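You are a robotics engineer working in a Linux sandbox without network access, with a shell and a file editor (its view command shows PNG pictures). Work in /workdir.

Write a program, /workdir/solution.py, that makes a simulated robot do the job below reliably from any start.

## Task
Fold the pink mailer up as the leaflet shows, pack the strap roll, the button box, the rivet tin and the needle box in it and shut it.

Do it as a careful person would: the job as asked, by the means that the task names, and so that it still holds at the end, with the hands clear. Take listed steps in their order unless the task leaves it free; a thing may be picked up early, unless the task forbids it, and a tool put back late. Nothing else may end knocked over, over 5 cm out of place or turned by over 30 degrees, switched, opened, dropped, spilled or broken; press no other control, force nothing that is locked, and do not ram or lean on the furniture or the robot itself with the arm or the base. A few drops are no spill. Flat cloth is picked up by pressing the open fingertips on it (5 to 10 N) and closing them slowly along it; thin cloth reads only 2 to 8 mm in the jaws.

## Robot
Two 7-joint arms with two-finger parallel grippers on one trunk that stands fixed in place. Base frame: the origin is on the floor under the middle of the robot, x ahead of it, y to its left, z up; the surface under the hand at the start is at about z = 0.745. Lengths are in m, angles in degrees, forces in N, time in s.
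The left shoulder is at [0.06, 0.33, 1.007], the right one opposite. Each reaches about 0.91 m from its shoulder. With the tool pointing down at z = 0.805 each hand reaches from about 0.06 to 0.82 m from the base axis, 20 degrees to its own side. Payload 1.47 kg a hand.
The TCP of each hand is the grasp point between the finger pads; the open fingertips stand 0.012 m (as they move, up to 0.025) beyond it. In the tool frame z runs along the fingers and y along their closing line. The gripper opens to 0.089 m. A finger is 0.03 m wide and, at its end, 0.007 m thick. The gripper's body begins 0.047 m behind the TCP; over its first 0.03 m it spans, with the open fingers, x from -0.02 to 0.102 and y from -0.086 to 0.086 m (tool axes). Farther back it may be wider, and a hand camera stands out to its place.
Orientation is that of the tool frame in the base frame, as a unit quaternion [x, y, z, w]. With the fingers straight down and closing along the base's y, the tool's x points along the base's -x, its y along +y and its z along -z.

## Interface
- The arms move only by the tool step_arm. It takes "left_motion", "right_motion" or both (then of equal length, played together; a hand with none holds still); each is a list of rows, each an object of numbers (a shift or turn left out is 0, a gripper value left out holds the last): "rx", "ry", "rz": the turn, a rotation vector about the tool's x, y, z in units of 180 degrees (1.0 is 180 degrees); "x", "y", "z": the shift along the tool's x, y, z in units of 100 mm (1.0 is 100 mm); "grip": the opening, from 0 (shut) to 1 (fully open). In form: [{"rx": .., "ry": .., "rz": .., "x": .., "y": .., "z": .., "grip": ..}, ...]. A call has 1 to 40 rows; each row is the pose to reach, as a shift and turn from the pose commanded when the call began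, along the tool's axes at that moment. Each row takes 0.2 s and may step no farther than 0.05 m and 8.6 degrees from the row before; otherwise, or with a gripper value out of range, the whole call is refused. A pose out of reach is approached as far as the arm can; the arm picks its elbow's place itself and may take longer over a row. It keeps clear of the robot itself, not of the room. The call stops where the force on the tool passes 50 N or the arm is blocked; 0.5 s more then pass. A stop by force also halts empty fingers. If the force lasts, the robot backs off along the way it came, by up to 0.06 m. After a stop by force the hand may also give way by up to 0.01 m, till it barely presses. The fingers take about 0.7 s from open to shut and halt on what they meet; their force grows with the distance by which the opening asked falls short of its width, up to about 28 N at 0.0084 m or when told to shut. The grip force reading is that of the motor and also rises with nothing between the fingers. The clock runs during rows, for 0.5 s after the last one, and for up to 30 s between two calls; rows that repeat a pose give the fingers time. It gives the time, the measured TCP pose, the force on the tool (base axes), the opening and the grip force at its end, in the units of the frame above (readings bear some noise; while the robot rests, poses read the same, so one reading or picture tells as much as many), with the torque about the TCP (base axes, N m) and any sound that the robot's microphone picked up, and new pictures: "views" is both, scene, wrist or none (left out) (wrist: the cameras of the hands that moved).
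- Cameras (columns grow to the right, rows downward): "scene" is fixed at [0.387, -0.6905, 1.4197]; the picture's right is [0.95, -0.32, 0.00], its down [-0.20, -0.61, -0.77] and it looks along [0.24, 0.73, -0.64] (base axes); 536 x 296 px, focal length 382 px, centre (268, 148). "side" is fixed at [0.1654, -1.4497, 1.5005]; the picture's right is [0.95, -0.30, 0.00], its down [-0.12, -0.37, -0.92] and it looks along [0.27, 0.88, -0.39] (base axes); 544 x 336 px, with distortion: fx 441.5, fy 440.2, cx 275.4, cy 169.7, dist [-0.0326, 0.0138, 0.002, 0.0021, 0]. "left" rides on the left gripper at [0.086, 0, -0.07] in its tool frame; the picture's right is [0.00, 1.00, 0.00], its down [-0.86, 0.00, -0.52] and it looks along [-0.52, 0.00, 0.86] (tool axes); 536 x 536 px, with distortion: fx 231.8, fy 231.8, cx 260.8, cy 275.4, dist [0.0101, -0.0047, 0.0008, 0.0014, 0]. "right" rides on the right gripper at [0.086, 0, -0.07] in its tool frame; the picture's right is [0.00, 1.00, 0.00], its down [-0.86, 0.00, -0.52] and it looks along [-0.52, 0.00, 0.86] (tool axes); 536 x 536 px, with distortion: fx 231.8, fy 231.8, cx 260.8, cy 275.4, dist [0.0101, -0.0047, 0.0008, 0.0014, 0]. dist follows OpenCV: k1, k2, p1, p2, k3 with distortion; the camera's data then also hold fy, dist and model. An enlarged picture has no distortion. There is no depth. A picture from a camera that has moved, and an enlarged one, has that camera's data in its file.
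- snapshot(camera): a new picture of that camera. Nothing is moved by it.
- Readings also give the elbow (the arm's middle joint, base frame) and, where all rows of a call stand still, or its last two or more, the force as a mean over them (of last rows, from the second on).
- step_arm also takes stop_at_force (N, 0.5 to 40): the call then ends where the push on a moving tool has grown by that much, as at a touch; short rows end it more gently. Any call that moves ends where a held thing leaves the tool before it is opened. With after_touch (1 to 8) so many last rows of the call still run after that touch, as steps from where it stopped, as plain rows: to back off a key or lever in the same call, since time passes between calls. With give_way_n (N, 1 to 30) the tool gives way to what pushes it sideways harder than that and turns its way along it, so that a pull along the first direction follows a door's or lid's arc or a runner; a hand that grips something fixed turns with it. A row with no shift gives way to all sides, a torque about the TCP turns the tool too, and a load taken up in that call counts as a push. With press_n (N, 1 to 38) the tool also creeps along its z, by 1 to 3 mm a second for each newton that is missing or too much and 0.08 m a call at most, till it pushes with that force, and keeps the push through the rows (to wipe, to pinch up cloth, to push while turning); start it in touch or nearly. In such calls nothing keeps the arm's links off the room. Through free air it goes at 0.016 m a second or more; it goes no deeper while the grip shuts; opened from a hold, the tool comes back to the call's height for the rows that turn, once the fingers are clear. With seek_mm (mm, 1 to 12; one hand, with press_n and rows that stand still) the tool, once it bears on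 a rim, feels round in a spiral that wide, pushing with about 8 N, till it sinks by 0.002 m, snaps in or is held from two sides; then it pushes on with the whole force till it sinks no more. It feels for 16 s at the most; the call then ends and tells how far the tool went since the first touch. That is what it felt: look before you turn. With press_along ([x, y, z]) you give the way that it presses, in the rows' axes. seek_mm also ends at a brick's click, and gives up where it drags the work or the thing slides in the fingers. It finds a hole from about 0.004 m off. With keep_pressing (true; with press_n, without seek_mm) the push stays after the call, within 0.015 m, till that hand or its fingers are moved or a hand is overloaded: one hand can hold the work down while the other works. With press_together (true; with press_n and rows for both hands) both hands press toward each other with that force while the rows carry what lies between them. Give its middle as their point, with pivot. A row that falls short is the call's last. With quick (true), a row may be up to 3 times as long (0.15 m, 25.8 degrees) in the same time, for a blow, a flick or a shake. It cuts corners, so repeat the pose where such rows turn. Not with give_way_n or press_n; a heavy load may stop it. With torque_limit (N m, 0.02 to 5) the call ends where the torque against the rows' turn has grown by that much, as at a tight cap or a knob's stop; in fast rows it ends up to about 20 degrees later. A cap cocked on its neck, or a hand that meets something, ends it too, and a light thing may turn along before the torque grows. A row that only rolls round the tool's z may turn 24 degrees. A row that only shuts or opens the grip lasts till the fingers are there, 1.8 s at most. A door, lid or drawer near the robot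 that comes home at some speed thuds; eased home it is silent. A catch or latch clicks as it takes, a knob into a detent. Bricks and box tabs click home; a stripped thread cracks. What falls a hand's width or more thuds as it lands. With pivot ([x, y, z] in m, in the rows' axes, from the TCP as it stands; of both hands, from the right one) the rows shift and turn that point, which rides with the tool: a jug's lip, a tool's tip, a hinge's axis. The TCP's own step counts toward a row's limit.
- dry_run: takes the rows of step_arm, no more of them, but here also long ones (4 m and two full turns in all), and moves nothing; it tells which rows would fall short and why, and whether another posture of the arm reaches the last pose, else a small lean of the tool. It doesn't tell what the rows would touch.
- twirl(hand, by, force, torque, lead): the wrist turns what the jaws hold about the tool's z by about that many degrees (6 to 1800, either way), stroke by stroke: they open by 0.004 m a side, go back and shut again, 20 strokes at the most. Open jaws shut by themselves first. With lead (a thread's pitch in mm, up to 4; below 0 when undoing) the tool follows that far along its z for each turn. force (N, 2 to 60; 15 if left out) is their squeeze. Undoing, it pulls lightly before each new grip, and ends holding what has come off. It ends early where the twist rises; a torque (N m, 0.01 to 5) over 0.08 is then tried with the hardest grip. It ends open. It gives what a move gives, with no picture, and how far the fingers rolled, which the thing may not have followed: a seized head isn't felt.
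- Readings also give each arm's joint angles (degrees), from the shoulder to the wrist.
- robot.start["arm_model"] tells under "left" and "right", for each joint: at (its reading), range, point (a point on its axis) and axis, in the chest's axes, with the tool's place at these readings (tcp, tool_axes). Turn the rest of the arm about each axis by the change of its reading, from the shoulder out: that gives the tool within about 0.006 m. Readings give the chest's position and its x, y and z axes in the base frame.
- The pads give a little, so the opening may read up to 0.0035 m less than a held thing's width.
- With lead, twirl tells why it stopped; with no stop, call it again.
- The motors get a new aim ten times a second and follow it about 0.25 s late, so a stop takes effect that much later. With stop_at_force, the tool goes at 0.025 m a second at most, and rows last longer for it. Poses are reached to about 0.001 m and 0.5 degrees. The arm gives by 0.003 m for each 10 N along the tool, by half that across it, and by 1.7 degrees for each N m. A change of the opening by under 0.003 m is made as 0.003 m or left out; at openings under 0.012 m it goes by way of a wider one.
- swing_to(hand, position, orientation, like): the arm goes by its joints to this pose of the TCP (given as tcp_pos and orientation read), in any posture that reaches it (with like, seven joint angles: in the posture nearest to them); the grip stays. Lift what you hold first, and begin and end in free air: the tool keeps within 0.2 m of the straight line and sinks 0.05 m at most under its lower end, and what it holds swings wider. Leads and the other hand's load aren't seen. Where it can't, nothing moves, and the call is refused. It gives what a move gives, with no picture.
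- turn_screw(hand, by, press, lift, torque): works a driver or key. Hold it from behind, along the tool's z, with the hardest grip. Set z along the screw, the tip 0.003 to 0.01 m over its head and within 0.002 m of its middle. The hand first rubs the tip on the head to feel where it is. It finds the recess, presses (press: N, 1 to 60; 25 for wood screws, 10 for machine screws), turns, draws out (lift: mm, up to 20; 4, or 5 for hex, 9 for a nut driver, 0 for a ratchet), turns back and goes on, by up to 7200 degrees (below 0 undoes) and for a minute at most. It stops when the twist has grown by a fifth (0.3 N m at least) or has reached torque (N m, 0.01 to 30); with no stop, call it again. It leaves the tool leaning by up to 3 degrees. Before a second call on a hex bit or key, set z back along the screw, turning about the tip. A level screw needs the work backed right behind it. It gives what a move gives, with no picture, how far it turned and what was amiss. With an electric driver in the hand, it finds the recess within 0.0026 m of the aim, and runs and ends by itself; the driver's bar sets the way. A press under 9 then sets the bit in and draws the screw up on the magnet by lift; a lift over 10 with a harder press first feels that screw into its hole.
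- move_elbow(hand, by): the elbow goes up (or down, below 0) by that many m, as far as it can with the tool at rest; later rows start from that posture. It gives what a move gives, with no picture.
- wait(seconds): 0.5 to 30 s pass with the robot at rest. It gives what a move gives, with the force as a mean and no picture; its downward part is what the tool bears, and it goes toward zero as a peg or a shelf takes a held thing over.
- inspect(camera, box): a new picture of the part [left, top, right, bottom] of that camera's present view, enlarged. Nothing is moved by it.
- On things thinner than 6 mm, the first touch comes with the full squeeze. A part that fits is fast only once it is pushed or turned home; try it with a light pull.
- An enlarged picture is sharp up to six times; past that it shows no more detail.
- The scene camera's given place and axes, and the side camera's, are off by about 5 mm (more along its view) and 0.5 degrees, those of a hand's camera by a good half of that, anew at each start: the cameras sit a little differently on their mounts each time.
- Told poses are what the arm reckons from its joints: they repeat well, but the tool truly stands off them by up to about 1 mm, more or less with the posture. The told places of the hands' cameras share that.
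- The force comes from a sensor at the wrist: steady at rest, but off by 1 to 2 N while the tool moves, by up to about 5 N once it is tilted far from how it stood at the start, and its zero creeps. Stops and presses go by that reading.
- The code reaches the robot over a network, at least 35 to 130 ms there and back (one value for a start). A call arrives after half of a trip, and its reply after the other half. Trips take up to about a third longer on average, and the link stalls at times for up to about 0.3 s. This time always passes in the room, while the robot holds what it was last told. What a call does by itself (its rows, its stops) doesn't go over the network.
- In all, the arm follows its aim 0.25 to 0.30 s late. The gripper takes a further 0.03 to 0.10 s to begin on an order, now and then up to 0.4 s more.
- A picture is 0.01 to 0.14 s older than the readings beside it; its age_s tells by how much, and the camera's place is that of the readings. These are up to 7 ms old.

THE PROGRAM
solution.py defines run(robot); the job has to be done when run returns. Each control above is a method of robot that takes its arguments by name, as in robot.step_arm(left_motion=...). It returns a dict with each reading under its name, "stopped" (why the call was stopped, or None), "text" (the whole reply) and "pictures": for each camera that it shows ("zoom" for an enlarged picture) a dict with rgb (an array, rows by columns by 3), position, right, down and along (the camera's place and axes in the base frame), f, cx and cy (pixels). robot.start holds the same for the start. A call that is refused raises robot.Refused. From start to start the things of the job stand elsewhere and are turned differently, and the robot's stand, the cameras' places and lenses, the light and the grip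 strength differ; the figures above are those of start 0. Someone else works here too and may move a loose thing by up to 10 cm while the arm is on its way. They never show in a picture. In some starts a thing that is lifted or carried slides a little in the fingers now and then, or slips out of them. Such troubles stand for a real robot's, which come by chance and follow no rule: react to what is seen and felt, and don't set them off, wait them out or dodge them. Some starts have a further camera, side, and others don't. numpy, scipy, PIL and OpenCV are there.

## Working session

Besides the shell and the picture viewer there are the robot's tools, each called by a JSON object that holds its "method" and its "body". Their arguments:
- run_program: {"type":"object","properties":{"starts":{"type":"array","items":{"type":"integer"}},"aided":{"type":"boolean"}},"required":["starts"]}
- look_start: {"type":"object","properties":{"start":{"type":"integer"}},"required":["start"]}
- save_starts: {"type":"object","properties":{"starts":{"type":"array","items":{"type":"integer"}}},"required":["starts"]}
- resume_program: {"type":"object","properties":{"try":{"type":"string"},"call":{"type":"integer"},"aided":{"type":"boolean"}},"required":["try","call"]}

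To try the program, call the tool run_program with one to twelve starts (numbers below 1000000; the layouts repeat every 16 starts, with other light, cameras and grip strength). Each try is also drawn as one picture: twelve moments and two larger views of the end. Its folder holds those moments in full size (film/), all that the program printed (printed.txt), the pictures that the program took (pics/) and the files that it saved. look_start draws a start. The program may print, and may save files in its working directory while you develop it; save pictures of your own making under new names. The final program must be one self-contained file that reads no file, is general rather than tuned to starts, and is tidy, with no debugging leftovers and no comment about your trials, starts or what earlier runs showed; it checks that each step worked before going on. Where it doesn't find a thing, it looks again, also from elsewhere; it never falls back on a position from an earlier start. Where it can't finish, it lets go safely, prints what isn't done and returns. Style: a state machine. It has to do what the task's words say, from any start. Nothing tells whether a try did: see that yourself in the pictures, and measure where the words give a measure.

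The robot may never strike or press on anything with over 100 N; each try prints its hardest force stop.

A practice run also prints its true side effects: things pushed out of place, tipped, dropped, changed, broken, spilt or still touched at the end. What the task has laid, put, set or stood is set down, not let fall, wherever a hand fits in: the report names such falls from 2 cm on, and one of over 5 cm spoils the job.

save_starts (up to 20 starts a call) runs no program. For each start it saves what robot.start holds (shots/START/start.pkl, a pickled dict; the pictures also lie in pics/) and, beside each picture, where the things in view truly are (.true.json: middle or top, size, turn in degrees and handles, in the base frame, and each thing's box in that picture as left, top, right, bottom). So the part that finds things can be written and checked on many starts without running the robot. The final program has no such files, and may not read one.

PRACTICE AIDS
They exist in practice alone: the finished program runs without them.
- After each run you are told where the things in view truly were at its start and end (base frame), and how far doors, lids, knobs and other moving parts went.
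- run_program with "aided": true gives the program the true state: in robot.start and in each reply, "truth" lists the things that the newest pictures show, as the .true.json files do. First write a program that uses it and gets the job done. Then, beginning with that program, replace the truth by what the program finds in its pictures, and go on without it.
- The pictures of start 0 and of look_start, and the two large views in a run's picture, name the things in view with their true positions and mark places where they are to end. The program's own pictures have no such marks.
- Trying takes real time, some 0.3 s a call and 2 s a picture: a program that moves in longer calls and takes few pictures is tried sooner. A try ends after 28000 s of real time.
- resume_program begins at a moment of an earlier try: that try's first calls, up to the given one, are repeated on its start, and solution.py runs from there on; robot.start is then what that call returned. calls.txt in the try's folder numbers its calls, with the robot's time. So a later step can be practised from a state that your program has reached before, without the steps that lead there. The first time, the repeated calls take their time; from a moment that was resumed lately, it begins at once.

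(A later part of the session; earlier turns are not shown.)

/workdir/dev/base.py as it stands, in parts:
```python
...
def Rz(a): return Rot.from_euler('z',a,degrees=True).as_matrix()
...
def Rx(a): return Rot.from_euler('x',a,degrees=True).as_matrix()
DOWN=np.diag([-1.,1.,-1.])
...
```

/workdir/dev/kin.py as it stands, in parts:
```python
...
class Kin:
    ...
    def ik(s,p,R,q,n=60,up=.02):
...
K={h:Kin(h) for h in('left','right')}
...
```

```bash
cd /workdir; for i in 007 008 009; do echo == $i; sed -n '/^def run/,$p' runs/${i}_start0/solution.py; cat runs/${i}_start0/printed.txt | cut -c1-230; done
```

```text
== 007
def run(robot):
    A=Arms(robot)
    C=np.array([.5557,.0653,.745])
    def tip(h,p,R,g=0,off=(0,0,24),**k): return A.go(h,C+(np.array(p)-R@np.array(off))/1000,R,g,**k)
    RL=Rx(-25)@Rz(0)@DOWN
    RL=Ry(20)@Rz(180)@DOWN
    RL=Rx(-30)@Rz(90)@DOWN
    tip('left',[45,30,120],RL)
    tip('left',[45,30,15],RL)
    r=tip('left',[45,30,-5],RL,step=.002,stop_at_force=3); ang(r)
    r=robot.step_arm(left_motion=[{}]*5,press_n=25,keep_pressing=True,press_along=list(RL.T@[0,0,-1.])); ang(r)
    RR=Ry(-4)@Rz(-90)@DOWN
    off=(0,-22.3,23.7)
    v=30
    tip('right',[-135,v,100],RR,.5,off)
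    tip('right',[-135,v,8],RR,.5,off)
    r=tip('right',[-135,v,-5],RR,.5,off,step=.002,stop_at_force=2); ang(r)
    z=(r['right_tcp_pos'][2]-.745)*1000+(RR@off)[2]
    print(z)
    r=tip('right',[-125,v,z],RR,.5,off,views='both'); ang(r)
    def rel(d,**k):
        n=k.pop('n',4)
        r=robot.step_arm(right_motion=[dict(zip('xyz',map(float,RR.T@np.array(d)*(i+1)/n/100))) for i in range(n)],**k)
        A.p['right']=np.array(r['right_tcp_pos']); return r
    k=dict(press_n=9,press_along=list(RR.T@[1.,0,0]))
    ang(rel([0,0,0],n=10,**k))
    for i in range(10):
        ang(rel([0,0,3],**k),i)
    ang(robot.wait(seconds=.5))
    robot.inspect(camera='scene',box=[130,80,330,230])
    robot.snapshot(camera='right')
 |  | ([0.556, 0.065, 0.746], -90.0, 0) R [0.4421, -0.1381, 1.0578] [-0.2, -0.1, 0.1] L [0.6006, 0.1076, 0.776] [0.1, -0.1, 0.7] stopped in row 5 (le 
 |  | ([0.558, 0.065, 0.746], -90.0, 0) R [0.4413, -0.1383, 1.0581] [-0.2, -0.1, 0.0] L [0.6028, 0.1073, 0.7752] [-9.4, 2.9, 25.4]  
SHORT None ['right hand out of reach, approached as far as the arm can: row 12 (row 12: the arm would meet the other arm; short by 0.02 m and 6.0 degrees)']
SHORT None ['right hand out of reach, approached as far as the arm can: row 1 (row 1: the arm would meet the other arm; short by 0.031 m and 2.0 degrees)']
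SHORT None ['right hand out of reach, approached as far as the arm can: row 4 (row 4: the arm would meet the other arm; short by 0.004 m and 0.0 degrees)']
 |  | ([0.558, 0.065, 0.746], -90.0, 0) R [0.4407, 0.0809, 0.8749] [0.1, -0.4, 0.2] L [0.6032, 0.1072, 0.7752] [-8.5, 2.8, 25.2]  
104.70216264434818
SHORT None ['right hand out of reach, approached as far as the arm can: row 1 (row 1: the arm would meet the other arm; short by 0.018 m and 6.0 degrees)']
 |  | ([0.558, 0.065, 0.746], -90.0, 0) R [0.4407, 0.0808, 0.8749] [0.1, -0.4, 0.2] L [0.6032, 0.1072, 0.7752] [-8.4, 2.8, 25.2]  
 |  | ([0.558, 0.065, 0.746], -90.0, 0) R [0.4778, 0.0841, 0.8744] [-0.2, 0.0, 0.0] L [0.6033, 0.1072, 0.7752] [-8.2, 2.6, 25.4]  
0 |  | ([0.558, 0.065, 0.746], -90.0, 0) R [0.4911, 0.086, 0.8769] [-0.1, -0.3, 0.1] L [0.6034, 0.1071, 0.7754] [-8.0, 2.6, 24.9]  
1 |  | ([0.558, 0.065, 0.746], -90.0, 0) R [0.4925, 0.0861, 0.8778] [-0.3, 0.0, 0.2] L [0.6034, 0.1071, 0.7754] [-7.7, 2.6, 24.9]  
2 |  | ([0.558, 0.065, 0.746], -90.0, 0) R [0.493, 0.0856, 0.8781] [-0.1, 0.1, 0.2] L [0.6035, 0.1071, 0.7754] [-7.9, 2.5, 24.8]  
3 |  | ([0.558, 0.065, 0.746], -90.0, 0) R [0.494, 0.0856, 0.8775] [0.0, -0.1, -0.1] L [0.6035, 0.1071, 0.7754] [-7.5, 2.5, 24.7]  
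4 |  | ([0.558, 0.065, 0.746], -90.0, 0) R [0.4939, 0.0857, 0.8777] [-0.1, -0.3, -0.1] L [0.6035, 0.1071, 0.7754] [-7.6, 2.6, 24.8]  
5 |  | ([0.558, 0.065, 0.746], -90.0, 0) R [0.4939, 0.0857, 0.8777] [0.0, -0.1, -0.2] L [0.6036, 0.1071, 0.7754] [-7.5, 2.6, 24.9]  
6 |  | ([0.558, 0.065, 0.746], -90.0, 0) R [0.4939, 0.0857, 0.8777] [-0.2, -0.1, 0.0] L [0.6036, 0.1071, 0.7754] [-7.4, 2.5, 24.8]  
7 |  | ([0.558, 0.065, 0.746], -90.0, 0) R [0.4939, 0.0857, 0.8777] [0.1, -0.1, -0.1] L [0.6036, 0.1071, 0.7754] [-7.3, 2.4, 24.4]  
8 |  | ([0.558, 0.065, 0.746], -90.0, 0) R [0.4939, 0.0857, 0.8777] [0.0, -0.1, -0.1] L [0.6037, 0.1071, 0.7754] [-7.1, 2.5, 24.7]  
9 |  | ([0.558, 0.065, 0.746], -90.0, 0) R [0.4939, 0.0857, 0.8777] [0.0, -0.1, 0.0] L [0.6037, 0.1071, 0.7754] [-7.3, 2.3, 24.6]  
 |  | ([0.558, 0.065, 0.746], -90.0, 0) R [0.4939, 0.0857, 0.8777] [0.0, -0.2, -0.1] L [0.6037, 0.1071, 0.7754] [-7.0, 2.4, 24.7]  
== 008
def run(robot):
    A=Arms(robot)
    C=np.array([.5557,.0653,.745])
    def tip(h,p,R,g=0,off=(0,0,24),**k): return A.go(h,C+(np.array(p)-R@np.array(off))/1000,R,g,**k)
    RL=Rx(-25)@Rz(90)@DOWN
    o=(-15,0,12)
    tip('left',[5,60,120],RL,1,o)
    tip('left',[5,60,15],RL,1,o)
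    r=tip('left',[5,60,-5],RL,1,o,step=.002,stop_at_force=3); ang(r)
    r=robot.step_arm(left_motion=[{}]*5,press_n=30,keep_pressing=True,press_along=list(RL.T@[0,0,-1.])); ang(r)
    RR=Ry(-4)@Rz(-90)@DOWN
    off=(0,-22.3,23.7)
    v=-70
    tip('right',[-135,v,100],RR,.5,off)
    tip('right',[-135,v,8],RR,.5,off)
    r=tip('right',[-135,v,-5],RR,.5,off,step=.002,stop_at_force=2); ang(r)
    z=(r['right_tcp_pos'][2]-.745)*1000+(RR@off)[2]
    print(z)
    r=tip('right',[-125,v,z],RR,.5,off,views='both'); ang(r)
    def rel(d,**k):
        n=k.pop('n',4)
        r=robot.step_arm(right_motion=[dict(zip('xyz',map(float,RR.T@np.array(d)*(i+1)/n/100))) for i in range(n)],**k)
        A.p['right']=np.array(r['right_tcp_pos']); return r
    k=dict(press_n=8,press_along=list(RR.T@[1.,0,0]))
    ang(rel([0,0,0],n=10,**k))
    for i in range(10):
        ang(rel([0,0,3],**k),i)
    ang(robot.wait(seconds=.5))
    robot.inspect(camera='scene',box=[130,80,330,230])
    robot.snapshot(camera='right')
 |  | ([0.556, 0.065, 0.746], -90.0, 0) R [0.4421, -0.1381, 1.0578] [0.1, -0.2, -0.2] L [0.5606, 0.1176, 0.7649] [0.1, 0.0, 0.3] stopped in row 8 (le 
 |  | ([0.556, 0.065, 0.746], -90.0, 0) R [0.4411, -0.1382, 1.0581] [0.0, -0.2, -0.2] L [0.5628, 0.117, 0.7637] [-9.7, 3.2, 29.8]  
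 |  | ([0.557, 0.065, 0.746], -90.0, 0) R [0.4404, -0.0052, 0.7706] [-0.2, 0.1, 0.1] L [0.5631, 0.1169, 0.7637] [-8.8, 3.1, 29.4] stopped in row 6 (ri 
0.4021626443481239
 |  | ([0.557, 0.065, 0.746], -90.0, 0) R [0.4509, -0.0046, 0.7702] [-0.6, -0.7, 1.6] L [0.5631, 0.1169, 0.7637] [-8.8, 3.0, 29.4]  
 |  | ([0.558, 0.065, 0.746], -90.0, 0) R [0.4562, -0.0047, 0.7701] [-7.3, -2.8, 3.7] L [0.5645, 0.1169, 0.7637] [-6.8, 2.6, 30.2]  
0 | fw=1 | ([0.559, 0.065, 0.746], -89.0, 0) R [0.4575, -0.0051, 0.7712] [-6.1, -1.5, -0.5] L [0.5653, 0.117, 0.7638] [-5.3, 2.2, 29.6]  
1 | fw=3 | ([0.56, 0.065, 0.746], -89.0, 0) R [0.4587, -0.0054, 0.7733] [-6.7, -2.7, -0.5] L [0.5656, 0.117, 0.7638] [-4.7, 1.9, 29.4]  
2 | fw=5 | ([0.562, 0.065, 0.746], -89.0, 0) R [0.4605, -0.0059, 0.776] [-6.4, -3.0, -1.1] L [0.566, 0.1166, 0.7633] [-4.5, 1.8, 28.5]  
3 | fw=7 | ([0.562, 0.065, 0.746], -89.0, 0) R [0.462, -0.006, 0.7785] [-7.2, -2.9, -1.4] L [0.5661, 0.1166, 0.7633] [-4.1, 1.6, 28.1]  
4 |  | ([0.562, 0.065, 0.746], -89.0, 0) R [0.4716, -0.0046, 0.7857] [-0.1, 0.1, 0.0] L [0.5661, 0.1165, 0.7633] [-4.7, 1.5, 28.6]  
5 |  | ([0.562, 0.065, 0.746], -89.0, 0) R [0.4852, -0.0046, 0.7879] [-0.1, -0.3, 0.0] L [0.5661, 0.1165, 0.7632] [-4.6, 1.7, 28.4]  
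6 |  | ([0.562, 0.065, 0.746], -89.0, 0) R [0.4985, -0.004, 0.7912] [-0.1, -0.1, -0.2] L [0.5661, 0.1165, 0.7632] [-4.8, 1.7, 28.6]  
7 |  | ([0.562, 0.065, 0.746], -89.0, 0) R [0.5119, -0.0041, 0.7949] [0.1, -0.2, 0.3] L [0.5661, 0.1165, 0.7632] [-4.6, 1.6, 28.3]  
8 |  | ([0.562, 0.065, 0.746], -89.0, 0) R [0.5252, -0.0044, 0.797] [0.0, -0.2, -0.1] L [0.5661, 0.1165, 0.7632] [-5.0, 1.7, 28.7]  
9 |  | ([0.562, 0.065, 0.746], -89.0, 0) R [0.538, -0.0039, 0.8003] [-0.2, -0.5, 0.0] L [0.5661, 0.1165, 0.7632] [-4.5, 1.6, 28.5]  
 |  | ([0.562, 0.065, 0.746], -89.0, 0) R [0.5379, -0.0039, 0.8003] [-0.4, -0.5, 0.1] L [0.5661, 0.1164, 0.7632] [-4.6, 1.6, 28.4]  
== 009
def run(robot):
    A=Arms(robot)
    C=np.array([.5557,.0653,.745])
    def tip(h,p,R,g=0,off=(0,0,24),**k): return A.go(h,C+(np.array(p)-R@np.array(off))/1000,R,g,**k)
    RL=Rx(-25)@Rz(90)@DOWN
    o=(-15,0,12)
    tip('left',[5,0,120],RL,1,o)
    tip('left',[5,0,15],RL,1,o)
    r=tip('left',[5,0,-5],RL,1,o,step=.002,stop_at_force=3); ang(r)
    k=dict(press_along=list(RL.T@[0,0,-1.]))
    r=robot.step_arm(left_motion=[{}]*5,press_n=6,**k); ang(r)
    r=robot.step_arm(left_motion=[dict(zip('xyz',map(float,RL.T@np.array([-70,0,0])*(i+1)/10/100))) for i in range(10)],press_n=6,**k); ang(r)
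    A.p['left']=np.array(r['left_tcp_pos'])
    r=A.go('left',A.p['left']+[0,0,.02],RL); ang(r)
    C[:2]=T(r)['']['centre'][:2]
    tip('left',[15,70,15],RL,.5,(-15,0,24))
    r=tip('left',[15,70,-5],RL,.5,(-15,0,24),step=.002,stop_at_force=3); ang(r)
    r=robot.step_arm(left_motion=[{}]*5,press_n=15,keep_pressing=True,**k); ang(r)
    RR=Ry(-40)@Rz(-90)@DOWN
    off=(0,7,24)
    v=-60
    tip('right',[-150,v,100],RR,0,off)
    tip('right',[-150,v,-12],RR,0,off)
    r=tip('right',[-112,v,-12],RR,0,off,views='both'); ang(r)
    def pol(t,r=50): return [-61.5-r*np.cos(np.radians(t)),v,1.3+r*np.sin(np.radians(t))]
    cur=-10
    for top in (30,60,90,120):
        for t in range(cur+10,top+1,10):
            r=tip('right',pol(t),RR,0,off,step=.004); r=robot.wait(seconds=.5); ang(r,t); print('   ',r['right_mean force'])
        for t in range(top-10,max(-11,top-71),-10):
            r=tip('right',pol(t),RR,0,off,step=.004); r=robot.wait(seconds=.5); ang(r,t); print('   ',r['right_mean force'])
            cur=t
        r=robot.wait(seconds=10); ang(r,'wait')
    robot.inspect(camera='scene',box=[130,80,330,230])
    robot.snapshot(camera='right')
 |  | ([0.556, 0.065, 0.746], -90.0, 0) R [0.4421, -0.1381, 1.0578] [0.1, -0.3, 0.1] L [0.0, 0.0, -0.1] stopped in row 8 (le 
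 |  | ([0.556, 0.065, 0.746], -90.0, 0) R [0.4419, -0.138, 1.0579] [0.1, -0.4, 0.1] L [-2.6, 1.1, 6.9]  
 |  | ([0.52, 0.065, 0.746], -89.0, 0) R [0.442, -0.138, 1.0578] [-0.2, -0.5, 0.0] L [2.1, 0.5, 4.2]  
 |  | ([0.519, 0.065, 0.746], -89.0, 0) R [0.4421, -0.1381, 1.0578] [-0.1, -0.3, 0.0] L [0.3, -0.3, -0.4]  
 |  | ([0.519, 0.065, 0.746], -89.0, 0) R [0.4421, -0.1381, 1.0578] [-0.1, -0.2, 0.2] L [0.1, 0.2, 0.6] stopped in row 7 (le 
 |  | ([0.519, 0.065, 0.746], -89.0, 0) R [0.4417, -0.1381, 1.058] [-0.1, -0.1, 0.0] L [-4.1, 1.1, 14.4]  
 |  | ([0.519, 0.065, 0.746], -89.0, 0) R [0.3767, 0.0049, 0.7468] [-15.8, -4.3, 5.0] L [-3.1, 1.1, 14.4]  
0 | fw=5 | ([0.521, 0.065, 0.746], -89.0, 0) R [0.3779, 0.0043, 0.7544] [-11.6, -1.3, -7.0] L [-2.1, 0.8, 15.5]  
    [-11.55, -1.24, -6.89]
10 | fw=1 | ([0.524, 0.066, 0.746], -87.0, 0) R [0.3874, 0.0054, 0.7694] [-0.2, -0.3, 0.2] L [-2.3, 1.9, 15.9]  
    [-0.18, -0.36, 0.1]
20 | fw=1 | ([0.524, 0.066, 0.746], -87.0, 0) R [0.3901, 0.0053, 0.7775] [-0.3, -0.2, 0.1] L [-2.3, 2.0, 15.7]  
    [-0.36, -0.4, 0.13]
30 | fw=1 | ([0.525, 0.066, 0.746], -87.0, 0) R [0.3939, 0.0053, 0.7855] [0.1, -0.5, 0.0] L [-2.1, 1.8, 15.7]  
    [0.07, -0.55, -0.07]
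20 | fw=1 | ([0.525, 0.065, 0.746], -87.0, 0) R [0.3896, 0.0052, 0.7781] [-0.2, -0.8, 0.3] L [-2.0, 1.7, 15.8]  
    [-0.13, -0.66, 0.2]
10 | fw=1 | ([0.525, 0.065, 0.746], -87.0, 0) R [0.388, 0.0052, 0.769] [-0.2, -0.5, 0.3] L [-2.2, 1.7, 15.8]  
    [-0.15, -0.49, 0.35]
0 |  | ([0.525, 0.065, 0.746], -87.0, 0) R [0.3877, 0.0052, 0.7666] [-2.1, -4.1, 14.1] L [-2.0, 1.6, 15.5]  
    [-1.99, -4.11, 14.15]
SHORT stopped in row 3 (left hand): the held thing left the tool; the commanded pose is now the measured one []
-10 |  | ([0.525, 0.065, 0.746], -87.0, 0) R [0.3873, 0.0057, 0.7667] [-1.7, -0.4, 2.5] L [-2.2, 0.8, 14.7]  
    [-1.57, -0.52, 2.4]
wait |  | ([0.525, 0.065, 0.746], -87.0, 0) R [0.3874, 0.0057, 0.7668] [-1.5, -0.5, 2.6] L [-2.0, 0.7, 14.6]  
0 |  | ([0.525, 0.065, 0.746], -87.0, 0) R [0.3878, 0.0058, 0.7666] [-3.2, -3.3, 14.7] L [-1.7, 0.7, 14.3]  
    [-3.41, -3.49, 14.87]
10 |  | ([0.525, 0.065, 0.746], -87.0, 0) R [0.3883, 0.0047, 0.7679] [-0.1, -0.4, -0.2] L [-2.1, 0.8, 14.7]  
    [-0.07, -0.39, -0.17]
20 |  | ([0.525, 0.065, 0.746], -87.0, 0) R [0.3906, 0.0052, 0.7769] [-0.2, -0.5, -0.2] L [-2.2, 0.7, 14.7]  
    [-0.21, -0.47, -0.16]
30 |  | ([0.525, 0.065, 0.746], -87.0, 0) R [0.3945, 0.0046, 0.7845] [0.2, -0.2, 0.4] L [-2.2, 0.8, 14.8]  
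    [0.24, -0.21, 0.23]
40 |  | ([0.525, 0.065, 0.746], -87.0, 0) R [0.3989, 0.0043, 0.7918] [0.3, -0.3, -0.1] L [-2.0, 0.6, 14.5]  
    [0.12, -0.42, -0.1]
50 |  | ([0.525, 0.065, 0.746], -87.0, 0) R [0.4053, 0.0047, 0.7976] [-0.3, -0.4, 0.0] L [-2.1, 0.6, 14.6]  
    [-0.21, -0.47, -0.04]
60 |  | ([0.525, 0.065, 0.746], -87.0, 0) R [0.4122, 0.0047, 0.8026] [-0.3, -0.3, 0.0] L [-1.9, 0.7, 14.5]  
    [-0.15, -0.33, 0.02]
50 |  | ([0.525, 0.065, 0.746], -87.0, 0) R [0.4047, 0.0051, 0.7977] [0.1, -0.4, -0.1] L [-1.8, 0.8, 14.5]  
    [0.03, -0.52, -0.05]
40 |  | ([0.525, 0.065, 0.746], -87.0, 0) R [0.3984, 0.0042, 0.7916] [0.2, -0.5, -0.4] L [-1.9, 0.7, 14.6]  
    [0.06, -0.44, -0.37]
30 |  | ([0.525, 0.065, 0.746], -87.0, 0) R [0.3933, 0.0047, 0.7845] [-0.2, -0.5, 0.3] L [-1.9, 0.7, 14.5]  
    [-0.17, -0.42, 0.24]
20 |  | ([0.525, 0.065, 0.746], -87.0, 0) R [0.3902, 0.0045, 0.776] [0.2, -0.3, -0.1] L [-2.0, 0.6, 14.5]  
    [0.28, -0.42, -0.1]
10 |  | ([0.525, 0.065, 0.746], -87.0, 0) R [0.3877, 0.005, 0.7685] [0.1, -0.2, 0.2] L [-1.9, 0.6, 14.6]  
    [0.08, -0.23, 0.1]
0 |  | ([0.525, 0.065, 0.746], -87.0, 0) R [0.3874, 0.0051, 0.7665] [-3.8, -5.8, 15.8] L [-1.6, 0.5, 14.0]  
    [-3.84, -5.83, 15.78]
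-10 |  | ([0.525, 0.065, 0.746], -87.0, 0) R [0.3873, 0.0051, 0.7662] [-10.8, -12.9, 37.0] L [-2.1, 1.1, 15.5]  
    [-10.76, -12.9, 36.9]
wait |  | ([0.525, 0.065, 0.746], -87.0, 0) R [0.3875, 0.0054, 0.7662] [-10.5, -11.9, 36.5] L [-2.1, 0.8, 15.5]  
0 |  | ([0.525, 0.065, 0.746], -87.0, 0) R [0.3877, 0.0054, 0.7665] [-3.5, -4.7, 17.3] L [-2.2, 1.0, 14.4]  
    [-3.49, -4.69, 17.46]
10 |  | ([0.525, 0.065, 0.746], -87.0, 0) R [0.3878, 0.0047, 0.768] [0.2, -0.1, 0.3] L [-2.6, 0.9, 15.1]  
    [0.07, -0.06, 0.28]
20 |  | ([0.525, 0.065, 0.746], -87.0, 0) R [0.3898, 0.0048, 0.7765] [0.0, -0.3, 0.0] L [-2.4, 1.1, 14.8]  
    [-0.09, -0.3, -0.12]
30 |  | ([0.525, 0.065, 0.746], -87.0, 0) R [0.3936, 0.0047, 0.7842] [-0.2, -0.2, 0.1] L [-2.3, 0.9, 15.0]  
    [-0.13, -0.16, 0.08]
40 |  | ([0.525, 0.065, 0.746], -87.0, 0) R [0.3986, 0.0041, 0.7915] [-0.2, -0.5, 0.0] L [-2.2, 1.0, 15.0]  
    [-0.06, -0.36, 0.0]
50 |  | ([0.525, 0.065, 0.746], -87.0, 0) R [0.4049, 0.0044, 0.7976] [0.0, -0.2, -0.1] L [-2.4, 0.8, 14.8]  
    [-0.08, -0.18, 0.18]
60 |  | ([0.525, 0.065, 0.746], -87.0, 0) R [0.4121, 0.0043, 0.8026] [0.1, -0.5, 0.0] L [-2.4, 1.0, 15.0]  
    [0.12, -0.52, 0.05]
70 |  | ([0.525, 0.065, 0.746], -88.0, 0) R [0.42, 0.0048, 0.8064] [0.0, -0.1, 0.0] L [-2.3, 0.9, 15.0]  
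    [-0.07, -0.14, 0.05]
80 |  | ([0.525, 0.065, 0.746], -88.0, 0) R [0.4287, 0.0046, 0.8083] [-0.3, -0.5, 0.2] L [-2.3, 1.0, 15.0]  
    [-0.27, -0.4, 0.06]
90 |  | ([0.525, 0.065, 0.746], -88.0, 0) R [0.4367, 0.0046, 0.8094] [-0.1, -0.3, -0.1] L [-2.2, 0.9, 14.8]  
    [-0.23, -0.28, -0.08]
80 |  | ([0.525, 0.065, 0.746], -88.0, 0) R [0.4285, 0.0049, 0.8082] [-0.2, -0.4, -0.1] L [-2.3, 0.9, 14.8]  
    [-0.13, -0.28, -0.1]
70 |  | ([0.525, 0.065, 0.746], -88.0, 0) R [0.4196, 0.0048, 0.8063] [0.1, 0.0, 0.2] L [-2.2, 0.8, 15.0]  
    [0.17, 0.13, 0.25]
60 |  | ([0.525, 0.065, 0.746], -88.0, 0) R [0.4121, 0.0046, 0.8022] [-0.3, -0.1, 0.1] L [-2.3, 0.9, 15.1]  
    [-0.26, -0.14, 0.08]
50 |  | ([0.525, 0.065, 0.746], -88.0, 0) R [0.4046, 0.0043, 0.7978] [-0.2, -0.2, 0.1] L [-2.2, 0.7, 15.0]  
    [-0.09, -0.11, 0.06]
40 |  | ([0.525, 0.065, 0.746], -88.0, 0) R [0.3987, 0.0047, 0.7913] [-0.3, -0.3, 0.2] L [-2.1, 0.8, 15.0]  
    [-0.17, -0.32, 0.21]
30 |  | ([0.525, 0.065, 0.746], -88.0, 0) R [0.3936, 0.0047, 0.7839] [-0.1, -0.4, 0.2] L [-2.3, 0.9, 14.9]  
    [-0.14, -0.44, 0.16]
20 |  | ([0.525, 0.065, 0.746], -88.0, 0) R [0.3898, 0.005, 0.7766] [-0.2, -0.5, 0.3] L [-2.2, 0.9, 14.9]  
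    [-0.11, -0.47, 0.26]
wait |  | ([0.525, 0.065, 0.746], -88.0, 0) R [0.3898, 0.005, 0.7765] [0.0, -0.5, 0.2] L [-2.2, 0.9, 14.7]  
30 |  | ([0.525, 0.065, 0.746], -88.0, 0) R [0.3933, 0.0049, 0.7842] [-0.1, -0.1, 0.1] L [-2.2, 0.8, 14.8]  
    [-0.12, -0.21, 0.16]
40 |  | ([0.525, 0.065, 0.746], -88.0, 0) R [0.399, 0.0052, 0.7914] [-0.3, -0.7, 0.4] L [-2.1, 0.7, 14.8]  
    [-0.25, -0.62, 0.34]
50 |  | ([0.525, 0.065, 0.746], -88.0, 0) R [0.4043, 0.0052, 0.7978] [-0.5, -0.6, 0.0] L [-1.9, 0.7, 14.8]  
    [-0.46, -0.56, -0.03]
60 |  | ([0.525, 0.065, 0.746], -88.0, 0) R [0.4115, 0.0046, 0.8026] [-0.4, -0.3, -0.1] L [-2.2, 0.8, 14.9]  
    [-0.42, -0.26, -0.13]
70 |  | ([0.525, 0.065, 0.746], -88.0, 0) R [0.4196, 0.0049, 0.8062] [0.0, -0.4, 0.2] L [-2.0, 0.8, 14.7]  
    [-0.05, -0.35, 0.16]
80 |  | ([0.525, 0.065, 0.746], -88.0, 0) R [0.4282, 0.0045, 0.8085] [-0.3, -0.5, 0.1] L [-2.1, 0.7, 14.8]  
    [-0.06, -0.47, 0.02]
90 |  | ([0.525, 0.065, 0.746], -88.0, 0) R [0.437, 0.0045, 0.8089] [-0.4, -0.3, 0.1] L [-2.1, 0.8, 14.9]  
    [-0.28, -0.24, -0.01]
100 |  | ([0.525, 0.065, 0.746], -88.0, 0) R [0.4457, 0.0047, 0.808] [-0.3, -0.5, -0.2] L [-2.1, 0.7, 14.8]  
    [-0.28, -0.36, -0.07]
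110 |  | ([0.525, 0.065, 0.746], -88.0, 0) R [0.454, 0.0048, 0.8061] [-0.2, -0.1, 0.2] L [-2.1, 0.6, 14.8]  
    [-0.24, -0.12, 0.2]
120 |  | ([0.525, 0.065, 0.746], -88.0, 0) R [0.4617, 0.0046, 0.8017] [-0.4, -0.1, 0.1] L [-1.9, 0.8, 14.8]  
    [-0.34, -0.07, 0.03]
110 |  | ([0.525, 0.065, 0.746], -88.0, 0) R [0.4541, 0.0043, 0.8062] [-0.1, -0.5, 0.0] L [-2.1, 0.8, 14.8]  
    [-0.18, -0.65, -0.02]
100 |  | ([0.525, 0.065, 0.746], -88.0, 0) R [0.4458, 0.0048, 0.808] [0.0, -0.5, -0.2] L [-2.0, 0.6, 14.9]  
    [-0.17, -0.52, -0.1]
90 |  | ([0.525, 0.065, 0.746], -88.0, 0) R [0.4367, 0.0047, 0.8092] [0.1, -0.1, 0.0] L [-2.0, 0.9, 14.9]  
    [0.07, 0.04, -0.04]
80 |  | ([0.525, 0.065, 0.746], -88.0, 0) R [0.4283, 0.0048, 0.808] [0.0, -0.2, 0.1] L [-1.7, 0.8, 14.8]  
    [0.01, -0.27, 0.15]
70 |  | ([0.525, 0.065, 0.746], -88.0, 0) R [0.4197, 0.005, 0.8065] [0.2, 0.1, 0.3] L [-2.0, 0.6, 14.7]  
    [0.15, 0.03, 0.25]
60 |  | ([0.525, 0.065, 0.746], -88.0, 0) R [0.412, 0.0048, 0.8029] [0.2, 0.0, 0.2] L [-2.0, 0.7, 14.8]  
    [0.18, -0.15, 0.14]
50 |  | ([0.525, 0.065, 0.746], -88.0, 0) R [0.4047, 0.0047, 0.7975] [0.3, -0.5, -0.1] L [-2.0, 0.7, 14.8]  
    [0.27, -0.36, -0.08]
wait |  | ([0.525, 0.065, 0.746], -88.0, 0) R [0.4047, 0.0047, 0.7975] [0.1, -0.4, -0.1] L [-2.0, 0.8, 14.8]  
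```

```bash
cd /workdir; cat > dev/ikwall.py <<'E'
import sys; sys.path.insert(0,'dev')
from kin import *
from base import Rx,Ry,Rz,DOWN
import itertools
sd=lambda a:np.sin(np.radians(a)); cd=lambda a:np.cos(np.radians(a))
def ear(e,th,ga,be,r0=34,a0=34):
    r=np.array([e*cd(th),0,sd(th)]); m=np.array([-e*sd(th),0,cd(th)]); V=np.array([0,1.,0])
    a=cd(ga)*V+sd(ga)*m; n=-sd(ga)*V+cd(ga)*m
    z=-(cd(be)*a+sd(be)*r); R=np.column_stack([np.cross(-n,z),-n,z])
    return np.array([e*61.5,95,1.5])+r0*r+a0*a-24*z,R
pts={'body':[(x,y,-47) for x in(-30,30) for y in(-55,55)],'cam':[(90+x,y,-79+z) for x in(-17,17) for y in(-17,17) for z in(-17,17)],'blk':[(-58,y,z) for y in(-25,25) for z in(-80,-117)],'tip':[(x,y,z) for x in(-15,15) for y,z in((8.5,24),(-8.5,24),(13.5,18),(-13.5,18))],'wr':[(x,y,-260) for x,y in((55,0),(-55,0),(0,55),(0,-55))]}
def gam(th,g0,g1): return np.interp(th,[0,30,90,145],[g0,g0*.7,10,g1])
if __name__=='__main__':
  for be,g0,g1 in((45,55,-15),(35,50,-22)):
    for e in(-1,1):
        print('beta',be,'e',e)
        for th in(0,30,60,90,120,145):
            p,R=ear(e,th,gam(th,g0,g1),be)
            print('  ',th,{k:int(min((p+R@np.array(x))[2] for x in v)) for k,v in pts.items()})
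        for x,y,yaw in itertools.product((.38,.47,.59),(-.1,.15),(-30,0,30)):
            if e==1 and (yaw or x>.55):continue
            Y=Rz(yaw);C=np.array([x,y,.745]);k=K['left']
            path=[(np.array([e*88,140,100]),Rx(-7)@DOWN),(np.array([e*88,140,24]),Rx(-7)@DOWN)]+[ear(e,0,np.interp(t,[0,1],[83,g0]),be*t) for t in(.3,.6,1)]+[ear(e,th,gam(th,g0,g1),be) for th in range(10,146,15)]
            q=k.q0;err=[];Q=[]
            for p,R in path:
                q,er=k.ik(C+Y@p/1000,Y@R,q);err.append(er);Q.append(np.degrees(q))
            Q=np.array(Q)
            print('  ',x,y,yaw,'err',[i for i,v in enumerate(err) if v>.002],'min',Q.min(0).astype(int),'max',Q.max(0).astype(int))
E
python3 dev/ikwall.py
```

```text
beta 45 e -1
   0 {'body': 21, 'cam': 7, 'blk': 108, 'tip': 15, 'wr': 161}
   30 {'body': 50, 'cam': 85, 'blk': 97, 'tip': 30, 'wr': 208}
   60 {'body': 52, 'cam': 129, 'blk': 78, 'tip': 27, 'wr': 227}
   90 {'body': 64, 'cam': 147, 'blk': 68, 'tip': 24, 'wr': 197}
   120 {'body': 31, 'cam': 121, 'blk': 51, 'tip': 18, 'wr': 179}
   145 {'body': 16, 'cam': 81, 'blk': 51, 'tip': 17, 'wr': 142}
   0.38 -0.1 -30 err [0] min [ 119  -57 -143   93  -52  -62 -173] max [166  -4 -82 168   6  79 -58]
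   0.38 -0.1 0 err [] min [  78  -56 -152  102 -173  -55 -149] max [171   5 -17 163  24  42 112]
   0.38 -0.1 30 err [9] min [  80  -66 -118  139 -173   -5  -89] max [141  19 -16 154   5  51 147]
   0.38 0.15 -30 err [2, 3, 4, 5] min [  20 -109 -132   99  -83   46 -173] max [136 -42 -73 164  -9  92 -70]
   0.38 0.15 0 err [2, 3, 4, 5, 6, 7, 8, 9, 10, 11, 12, 13, 14] min [-173  -59 -173  109 -173   29 -173] max [ 51  88 -46 179  46 176 173]
   0.38 0.15 30 err [0, 1, 2, 3, 4, 5, 6, 7, 8, 9, 10, 11, 12] min [  40 -114  -96  142  -42  -93 -173] max [173  58 173 179 173  80  33]
   0.47 -0.1 -30 err [0] min [ -51   13   30   58  -36  -43 -173] max [  1  68  68 155   9  97 -59]
   0.47 -0.1 0 err [] min [ -56    2  -47  116  -69  -72 -167] max [ 89  67  71 163  39  49 -34]
   0.47 -0.1 30 err [] min [  34    1  -73  130  -80  -69 -111] max [148  57 -22 160  19  32  82]
   0.47 0.15 -30 err [3, 4] min [  53 -105 -139   68  -81   44 -173] max [151 -49 -88 150  -8 106 -71]
   0.47 0.15 0 err [] min [  56  -66 -172   74 -153  -86 -173] max [160 -14 -61 179 -19  44 101]
   0.47 0.15 30 err [] min [  24  -49 -152  120 -172  -52 -116] max [129 -13  10 179 -23  44 101]
   0.59 -0.1 -30 err [12, 13, 14] min [ -42   36   36   29  -35  -23 -173] max [  3  82  62 134   3 108 -56]
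   0.59 -0.1 0 err [] min [ -35   20  -44   81    3  -62 -173] max [ 72  57  60 146  38  71 -53]
   0.59 -0.1 30 err [] min [ -49   19  -61  121  -82  -28 -132] max [127  81  68 145  35  39  24]
   0.59 0.15 -30 err [0, 1, 2, 3, 4, 12, 13, 14] min [ -99   29   25   25  -77   42 -173] max [-10 105  82 129   0 121 -76]
   0.59 0.15 0 err [] min [  91  -60 -142   77  -47  -51 -171] max [ 142  -16 -107  162    8   88  -60]
   0.59 0.15 30 err [] min [  -1   -9  -63   93 -110  -84 -167] max [ 88  60 -23 169  39  33  93]
beta 45 e 1
   0 {'body': 21, 'cam': 111, 'blk': 41, 'tip': 15, 'wr': 161}
   30 {'body': 50, 'cam': 90, 'blk': 94, 'tip': 30, 'wr': 208}
   60 {'body': 52, 'cam': 45, 'blk': 132, 'tip': 27, 'wr': 227}
   90 {'body': 64, 'cam': 20, 'blk': 150, 'tip': 24, 'wr': 197}
   120 {'body': 31, 'cam': 15, 'blk': 119, 'tip': 18, 'wr': 179}
   145 {'body': 16, 'cam': 35, 'blk': 81, 'tip': 17, 'wr': 142}
   0.38 -0.1 0 err [8, 9, 10] min [ -60   18  -46   76 -168    2 -173] max [  78   88   78  145   36   84 -162]
   0.38 0.15 0 err [6, 7, 8, 9, 10, 11, 12, 13, 14] min [  47 -114 -123   83  -89   28 -173] max [ 134  -11  -82  158   -6   99 -162]
   0.47 -0.1 0 err [4, 7, 8, 9, 10, 11] min [ -57   32  -39   27 -162   -6 -173] max [  62  106   89  127   33  107 -167]
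   0.47 0.15 0 err [0, 4, 6, 7, 8, 9, 10, 11, 12, 13, 14] min [-110   16   28   24  -89   34 -173] max [ -18  116  109  142   -1  127 -171]
beta 35 e -1
   0 {'body': 23, 'cam': 23, 'blk': 102, 'tip': 15, 'wr': 170}
   30 {'body': 41, 'cam': 92, 'blk': 82, 'tip': 27, 'wr': 193}
   60 {'body': 40, 'cam': 129, 'blk': 59, 'tip': 24, 'wr': 190}
   90 {'body': 51, 'cam': 144, 'blk': 47, 'tip': 23, 'wr': 153}
   120 {'body': 24, 'cam': 121, 'blk': 38, 'tip': 18, 'wr': 152}
   145 {'body': 22, 'cam': 89, 'blk': 55, 'tip': 20, 'wr': 154}
   0.38 -0.1 -30 err [0] min [ 118  -57 -139  107  -37  -34 -173] max [163  -4 -82 166  19  67 -62]
   0.38 -0.1 0 err [] min [  18  -12  -38  123 -104  -70 -149] max [ 91  43  -6 173  24  32  82]
   0.38 -0.1 30 err [9, 10, 11] min [  80  -73 -115  147 -173   14  -89] max [132  12 -16 160   5  43 154]
   0.38 0.15 -30 err [2, 3, 4] min [  34 -114 -129  109  -77   46 -173] max [125 -42 -73 160  -4  83 -68]
   0.38 0.15 0 err [2, 3, 4] min [-169  -53 -173  119 -173  -90 -173] max [ 51  57 -42 179 -37 148  59]
   0.38 0.15 30 err [0, 1, 2, 3, 4, 5, 6, 7, 8] min [ -16 -114  -39  156 -107  -93 -109] max [173 116 136 179 173 176  48]
   0.47 -0.1 -30 err [0] min [ -54   13   30   80  -34  -18 -173] max [  1  59  68 151  18  80 -61]
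   0.47 -0.1 0 err [3] min [  76    2  -86  123   11    8 -173] max [163 116 -32 162 157 119 -81]
   0.47 -0.1 30 err [] min [  35    1  -68  139  -62  -74 -111] max [147  56 -17 162  19  32  73]
   0.47 0.15 -30 err [3, 4] min [  61 -110 -137   82  -74   50 -173] max [141 -49 -88 143  -2  93 -68]
   0.47 0.15 0 err [] min [  60  -64 -138  124  -75  -33 -172] max [114 -14 -61 177  14  63 -65]
   0.47 0.15 30 err [3, 4, 5, 6] min [-171  -49  -51  140  -97  -88 -116] max [ 61 -14 161 179  26  40  63]
   0.59 -0.1 -30 err [13, 14] min [ -47   36   36   18  -36    0 -173] max [  4  89  66 127   7 106 -50]
   0.59 -0.1 0 err [] min [ -41   19  -44   98    2  -50 -173] max [ 72  52  64 147  36  54 -55]
   0.59 -0.1 30 err [] min [ -10   19  -41  116  -95  -44 -132] max [106  48  23 146  45  39  91]
   0.59 0.15 -30 err [0, 1, 2, 3, 4, 11, 12, 13, 14] min [ -92   29   33   15  -71   54 -173] max [-12 110  86 120   0 121 -68]
   0.59 0.15 0 err [] min [  89  -58 -144   94  -36  -24 -172] max [ 138  -16 -108  158   18   74  -62]
   0.59 0.15 30 err [3] min [  53   -9  -85  131   -5    4 -173] max [145 113 -52 167 157 121 -84]
beta 35 e 1
   0 {'body': 23, 'cam': 102, 'blk': 51, 'tip': 15, 'wr': 170}
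   30 {'body': 41, 'cam': 69, 'blk': 97, 'tip': 27, 'wr': 193}
   60 {'body': 40, 'cam': 21, 'blk': 128, 'tip': 24, 'wr': 190}
   90 {'body': 51, 'cam': -2, 'blk': 142, 'tip': 23, 'wr': 153}
   120 {'body': 24, 'cam': 0, 'blk': 116, 'tip': 18, 'wr': 152}
   145 {'body': 22, 'cam': 36, 'blk': 89, 'tip': 20, 'wr': 154}
   0.38 -0.1 0 err [8, 9, 10] min [ -66   18  -46   94 -164   -8 -173] max [  78   93   74  139   36   66 -166]
   0.38 0.15 0 err [6, 7, 8, 9, 10, 11, 12, 13, 14] min [  43 -114 -123   95  -86   28 -173] max [ 123  -11  -86  153   -6   91 -162]
   0.47 -0.1 0 err [7, 8, 9, 10, 11, 12, 13] min [ -63   32  -39   60 -158   -6 -173] max [  62  110   87  127   33   84 -170]
   0.47 0.15 0 err [0, 6, 7, 8, 9, 10, 11, 12, 13, 14] min [-113   16   28   62  -86   34 -173] max [ -25  116  104  137   -1  103 -172]
```

```bash
cd /workdir; cat > dev/ikwall2.py <<'E'
import sys; sys.path.insert(0,'dev')
from ikwall import *
F=np.diag([-1.,-1,1])
def run(path,C,Y,q):
    k=K['left'];err=[];Q=[]
    for p,R in path:
        q,er=k.ik(C+Y@p/1000,Y@R,q);err.append(er);Q.append(np.degrees(q))
    Q=np.array(Q)
    return [i for i,v in enumerate(err) if v>.002],Q
for be,g0,g1 in((35,50,-22),(25,50,-28)):
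    print('beta',be)
    for th in(0,30,60,90,120,145):
        p,R=ear(1,th,gam(th,g0,g1),be);R=R@F
        print('  ',th,{k:int(min((p+R@np.array(x))[2] for x in v)) for k,v in pts.items()})
    for x,y,yaw in itertools.product((.36,.42,.48,.54),(-.15,0,.15),(0,)):
        Y=Rz(yaw);C=np.array([x,y,.745])
        path=[(np.array([88,140,100]),Rx(-7)@DOWN),(np.array([88,140,24]),Rx(-7)@DOWN)]+[ear(1,0,np.interp(t,[0,1],[83,g0]),be*t) for t in(.3,.6,1)]+[ear(1,th,gam(th,g0,g1),be) for th in range(10,146,15)]
        path=[(p,R@F) for p,R in path]
        q=K['left'].q0.copy();q[6]+=np.pi
        e,Q=run(path,C,Y,q)
        print('  ',x,y,yaw,'err',e,'min',Q.min(0).astype(int),'max',Q.max(0).astype(int))
E
python3 dev/ikwall2.py
```

```text
beta 35
   0 {'body': 23, 'cam': 23, 'blk': 102, 'tip': 15, 'wr': 170}
   30 {'body': 41, 'cam': 92, 'blk': 82, 'tip': 27, 'wr': 193}
   60 {'body': 40, 'cam': 129, 'blk': 59, 'tip': 24, 'wr': 190}
   90 {'body': 51, 'cam': 144, 'blk': 47, 'tip': 23, 'wr': 153}
   120 {'body': 24, 'cam': 121, 'blk': 38, 'tip': 18, 'wr': 152}
   145 {'body': 22, 'cam': 89, 'blk': 55, 'tip': 20, 'wr': 154}
   0.36 -0.15 0 err [12] min [  37   16  -76   91   28   36 -173] max [126  81 -11 153 151  86  19]
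   0.36 0 0 err [12, 13, 14] min [  34    4  -78  100   16   32 -173] max [106  88 -29 165 147 117  11]
   0.36 0.15 0 err [] min [  64  -64 -128  102  -26   21 -155] max [129 -16 -76 160   0  81  14]
   0.42 -0.15 0 err [12] min [  30   22  -78   72   33   42 -173] max [113  84  -6 144 149  91  13]
   0.42 0 0 err [12, 13, 14] min [  23   18  -79   83   31   39 -173] max [ 87  56 -19 150 122  96  -1]
   0.42 0.15 0 err [] min [  77  -67 -130   84  -26   20 -151] max [ 138  -16 -109  150   -2   88   20]
   0.48 -0.15 0 err [12, 13] min [  22   29  -79   41   36   44 -173] max [101  86  -2 133 147  98  10]
   0.48 0 0 err [12, 13, 14] min [  11   22  -48   59   36   45 -173] max [ 61  63  -8 136 104 103  -6]
   0.48 0.15 0 err [12] min [ -86   27  -55   55    7   19 -173] max [ 53  65  68 139  71 111 -23]
   0.54 -0.15 0 err [4, 5] min [ -36   48  -38   26  -31  -11 -112] max [ 54  83  63 122  48  94   9]
   0.54 0 0 err [4, 5, 6, 7, 8, 9, 10, 11, 12, 13, 14] min [   0   39  -44   -1  -15   52 -167] max [ 51 116  70  95  48 163   0]
   0.54 0.15 0 err [4, 6, 7, 8, 9, 10, 11, 12, 13, 14] min [ -11   37  -49   -1   -1   52 -164] max [ 42 116  63 101  46 164 -11]
beta 25
   0 {'body': 31, 'cam': 41, 'blk': 102, 'tip': 17, 'wr': 189}
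   30 {'body': 36, 'cam': 97, 'blk': 72, 'tip': 25, 'wr': 184}
   60 {'body': 29, 'cam': 127, 'blk': 41, 'tip': 22, 'wr': 151}
   90 {'body': 38, 'cam': 138, 'blk': 26, 'tip': 21, 'wr': 105}
   120 {'body': 16, 'cam': 118, 'blk': 25, 'tip': 18, 'wr': 121}
   145 {'body': 25, 'cam': 98, 'blk': 56, 'tip': 22, 'wr': 162}
   0.36 -0.15 0 err [12] min [  40   19  -80  104   28   36 -173] max [115  90 -13 148 147 108  19]
   0.36 0 0 err [11, 12, 13, 14] min [  19    4  -62  112   16   32 -173] max [ 85  35 -15 150  95  81  11]
   0.36 0.15 0 err [] min [  71  -70 -124  114  -23   26 -157] max [120 -16 -76 150   2  68  14]
   0.42 -0.15 0 err [12, 13] min [  31   25  -82   88   33   42 -173] max [103  92  -8 138 146 110  13]
   0.42 0 0 err [12, 13, 14] min [ -15   17  -54   97   31   39 -173] max [ 73  42  21 139  93  84  -1]
   0.42 0.15 0 err [] min [  82  -74 -128   98  -26   32 -153] max [ 129  -16 -108  139    0   74   20]
   0.48 -0.15 0 err [12, 13] min [  23   32  -83   69   36   49 -173] max [ 92  92  -4 126 145 109  10]
   0.48 0 0 err [12, 13] min [ -59   29  -48   79   21   17 -173] max [ 61  53  66 134  90  89  -6]
   0.48 0.15 0 err [12] min [ -79   27  -55   76    6   37 -173] max [ 53  54  64 128  74  98 -23]
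   0.54 -0.15 0 err [13] min [ -26   39  -38   28   36   12 -173] max [ 54  79  57 113  94  92   9]
   0.54 0 0 err [13] min [ -50   36  -44   52   23   24 -173] max [ 51  65  59 120  86  96  -7]
   0.54 0.15 0 err [] min [ -67   37  -49   46    9   41 -173] max [ 42  68  59 115  73 105 -23]
```

```bash
cd /workdir; cat > dev/rig.py <<'E'
import numpy as np
import cv2
from scipy.spatial.transform import Rotation

# Lengths are in mm and angles in degrees unless a name says otherwise.
HANDS = {1: "left", -1: "right"}
DOWN = np.diag([-1.0, 1.0, -1.0])       # fingers down, closing along v, camera towards the robot
HALF_TURN = np.diag([-1.0, -1.0, 1.0])
JAW = 88.8


def sin(a):
    return np.sin(np.radians(a))


def cos(a):
    return np.cos(np.radians(a))


def turn(axis, a):
    return Rotation.from_euler(axis, a, degrees=True).as_matrix()


def span(a, b, step):
    """Evenly spaced values after a, up to and including b."""
    return np.linspace(a, b, int(np.ceil(abs(b - a) / step - 1e-6)) + 1)[1:]


def tip_length(width):
    """How far the fingertips stand beyond the TCP at this opening."""
    return np.interp(width / JAW, [0, .1, .2, .35, .5, .62, .75, .88, 1], [24.1, 24.8, 25.1, 24.9, 23.7, 22.1, 19.6, 16.4, 12.3])


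class Pose:
    """TCP place and axes in the base frame, and the opening."""

    def __init__(self, p, R, width):
        self.p, self.R, self.width = np.array(p, float), R, float(width)

    def shifted(self, d, width=None):
        return Pose(self.p + d, self.R, self.width if width is None else width)

    def toward(self, other, t):
        rotvec = Rotation.from_matrix(self.R.T @ other.R).as_rotvec()
        return Pose(self.p + t * (other.p - self.p), self.R @ Rotation.from_rotvec(t * rotvec).as_matrix(),
                    self.width + t * (other.width - self.width))

    def angle_to(self, other):
        return np.degrees(Rotation.from_matrix(self.R.T @ other.R).magnitude())


class Frame:
    """The mailer's floor: u towards the lid, v to the left, z up from the table."""

    def __init__(self, x, y, yaw, z=745.0):
        self.origin, self.yaw, self.R = np.array([x, y, z], float), yaw, turn("z", yaw)

    def point(self, p, side=1):
        return self.origin + (np.asarray(p, float) * [1, side, 1]) @ self.R.T

    def local(self, p, side=1):
        return ((np.asarray(p, float) - self.origin) @ self.R) * [1, side, 1]

    def pose(self, side, tip, R, width, pad=0, across=0):
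        """Pose that puts a fingertip point at tip; written for the left hand, mirrored for the right.

        pad is +1 or -1 for the end of that finger's pad and 0 for the point between the two."""
        mirror = np.diag([1.0, side, 1.0])
        tcp = np.asarray(tip, float) - R @ [across, pad * width / 2, tip_length(width)]
        return Pose(self.point(tcp, side), self.R @ mirror @ R @ mirror, width)


class Rig:
    """Turns lists of poses into step_arm rows and keeps track of what was commanded."""

    def __init__(self, robot):
        self.robot = robot
        self.reply = robot.start
        self.aim = {s: self.measured(s) for s in HANDS}
        self.unsure = {s: False for s in HANDS}

    def read(self, side, name):
        return np.array(self.reply[HANDS[side] + "_" + name], float)

    def measured(self, side):
        return Pose(1000 * self.read(side, "tcp_pos"), Rotation.from_quat(self.read(side, "orientation")).as_matrix(),
                    1000 * self.read(side, "width"))

    def force(self, side):
        return self.read(side, "contact_force")

    def resync(self, side):
        now = self.measured(side)
        self.aim[side] = Pose(now.p, now.R, self.aim[side].width)

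    def dense(self, side, waypoints, step):
        poses, last = [], self.aim[side]
        for goal in waypoints:
            count = max(1, np.linalg.norm(goal.p - last.p) / step, last.angle_to(goal) / 8.4)
            poses += [last.toward(goal, t) for t in span(0, 1, 1 / np.ceil(count))]
            last = goal
        return poses

    def rows(self, side, poses):
        start, rows = self.aim[side], []
        for pose in poses:
            shift = start.R.T @ (pose.p - start.p) / 100
            rotvec = Rotation.from_matrix(start.R.T @ pose.R).as_rotvec() / np.pi
            values = [*shift, *rotvec, np.clip(pose.width / JAW, 0, 1)]
            rows.append(dict(zip(("x", "y", "z", "rx", "ry", "rz", "grip"), map(float, values))))
        return rows

    def move(self, paths, step=45, **options):
        """Plays {side: waypoints}; tells whether all of it was reached."""
        todo = {s: self.dense(s, way, step) for s, way in paths.items()}
        length = max(map(len, todo.values()))
        todo = {s: poses + poses[-1:] * (length - len(poses)) for s, poses in todo.items()}
        for first in range(0, length, 40):
            chunk = {s: poses[first:first + 40] for s, poses in todo.items()}
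            motion = {HANDS[s] + "_motion": self.rows(s, poses) for s, poses in chunk.items()}
            self.reply = self.robot.step_arm(**motion, **options)
            short = self.reply["stopped"] or "out of reach" in self.reply["text"]
            for s, poses in chunk.items():
                self.aim[s] = poses[-1]
                if short or "press_n" in options:
                    self.resync(s)
                    self.unsure[s] = True
                elif self.unsure[s] and np.linalg.norm(self.force(s)) < 1.5:
                    self.resync(s)
                    self.unsure[s] = False
            if short:
                if "stop_at_force" not in options:
                    print("SHORT", self.reply["stopped"], [l for l in self.reply["text"].split("\n") if "reach" in l])
                return False
        return True

    def go(self, side, *waypoints, **options):
        return self.move({side: waypoints}, **options)

    def press(self, side, direction, newtons, waypoints, **options):
        along = [float(x) for x in self.aim[side].R.T @ direction]
        return self.go(side, *waypoints, press_n=newtons, press_along=along, **options)

    def wait(self, seconds):
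        self.reply = self.robot.wait(seconds=seconds)


UP = np.array([0.0, 0.0, 1.0])

# ---- debugging
def T(r):
    return {t['name'].replace('pink mailer','').strip():t for t in r.get('truth',[])}
def say(rig,tag=''):
    r=rig.reply; t=T(r)
    s=' '.join(''.join(w[0] for w in n.split())+'=%.0f'%x['now'] for n,x in sorted(t.items()) if 'now' in x and abs(x['now'])>1.5)
    b=t.get('')
    f=lambda k:' '.join('%.1f'%x for x in r[k+'_contact_force'])
    print('%.0f'%r['time'],tag,'|',s,'|',b and '%.0f %.0f %.0f y%.0f t%.0f'%(*(1000*np.array(b['centre'])),b['yaw']+90,b['tilt']),'| L',f('left'),'R',f('right'),r.get('sound') or '')
def truebox(rig):
    b=T(rig.reply)['']
    return Frame(1000*b['centre'][0],1000*b['centre'][1],b['yaw']+90)
E
cat > dev/t1.py <<'E'
def ear_pose(box, s, e, th, ga, be, width, flip, r0=34, a0=34):
    r=np.array([e*cos(th),0,sin(th)]); m=np.array([-e*sin(th),0,cos(th)]); V=np.array([0,1.,0])
    a=cos(ga)*V+sin(ga)*m; n=-sin(ga)*V+cos(ga)*m
    z=-(cos(be)*a+sin(be)*r); R=np.column_stack([np.cross(-n,z),-n,z])
    if flip: R=R@HALF_TURN
    return box.pose(s,np.array([e*61.5,95,1.5])+r0*r+a0*a,R,width)
def run(robot):
    import re
    rig=Rig(robot)
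    rig.go(-1,Pose([400,-420,1050],DOWN,JAW))
    F=DOWN@HALF_TURN
    r=robot.swing_to(hand='left',position=[.5,.15,.95],orientation=list(Rotation.from_matrix(F).as_quat()),like=[70,-20,-40,115,-15,75,37]); print(r['text']); rig.reply=r; rig.resync(1)
    first=True
    for be,g0,g1 in((35,50,-22),(45,55,-15)):
      for yaw in(-20,0,20):
        o=''
        for x in(380,440,500):
          for y in(-150,-70,0,80):
            box=Frame(x,y,yaw)
            ths=list(range(10,146,15))
            path=[box.pose(1,[88,140,100],turn('x',-7)@F,44),box.pose(1,[88,140,0],turn('x',-7)@F,44)]+[ear_pose(box,1,1,0,np.interp(t,[0,1],[83,g0]),be*t,0,True) for t in(.5,1)]+[ear_pose(box,1,1,th,np.interp(th,[0,30,90,145],[g0,g0*.7,10,g1]),be,0,True) for th in ths]
            r=robot.dry_run(left_motion=rig.rows(1,path))
            if first: print(r['text'],list(r)); first=False
            o+=' %d,%d:%s'%(x,y,','.join(re.findall(r'row (\d+)',r['text'])))
            if 'row ' in r['text'] and be==35 and yaw==0 and y==0: print(r['text'])
        print(be,yaw,o)
E
cat dev/rig.py dev/t1.py > solution.py
```

```text
(no output)
```

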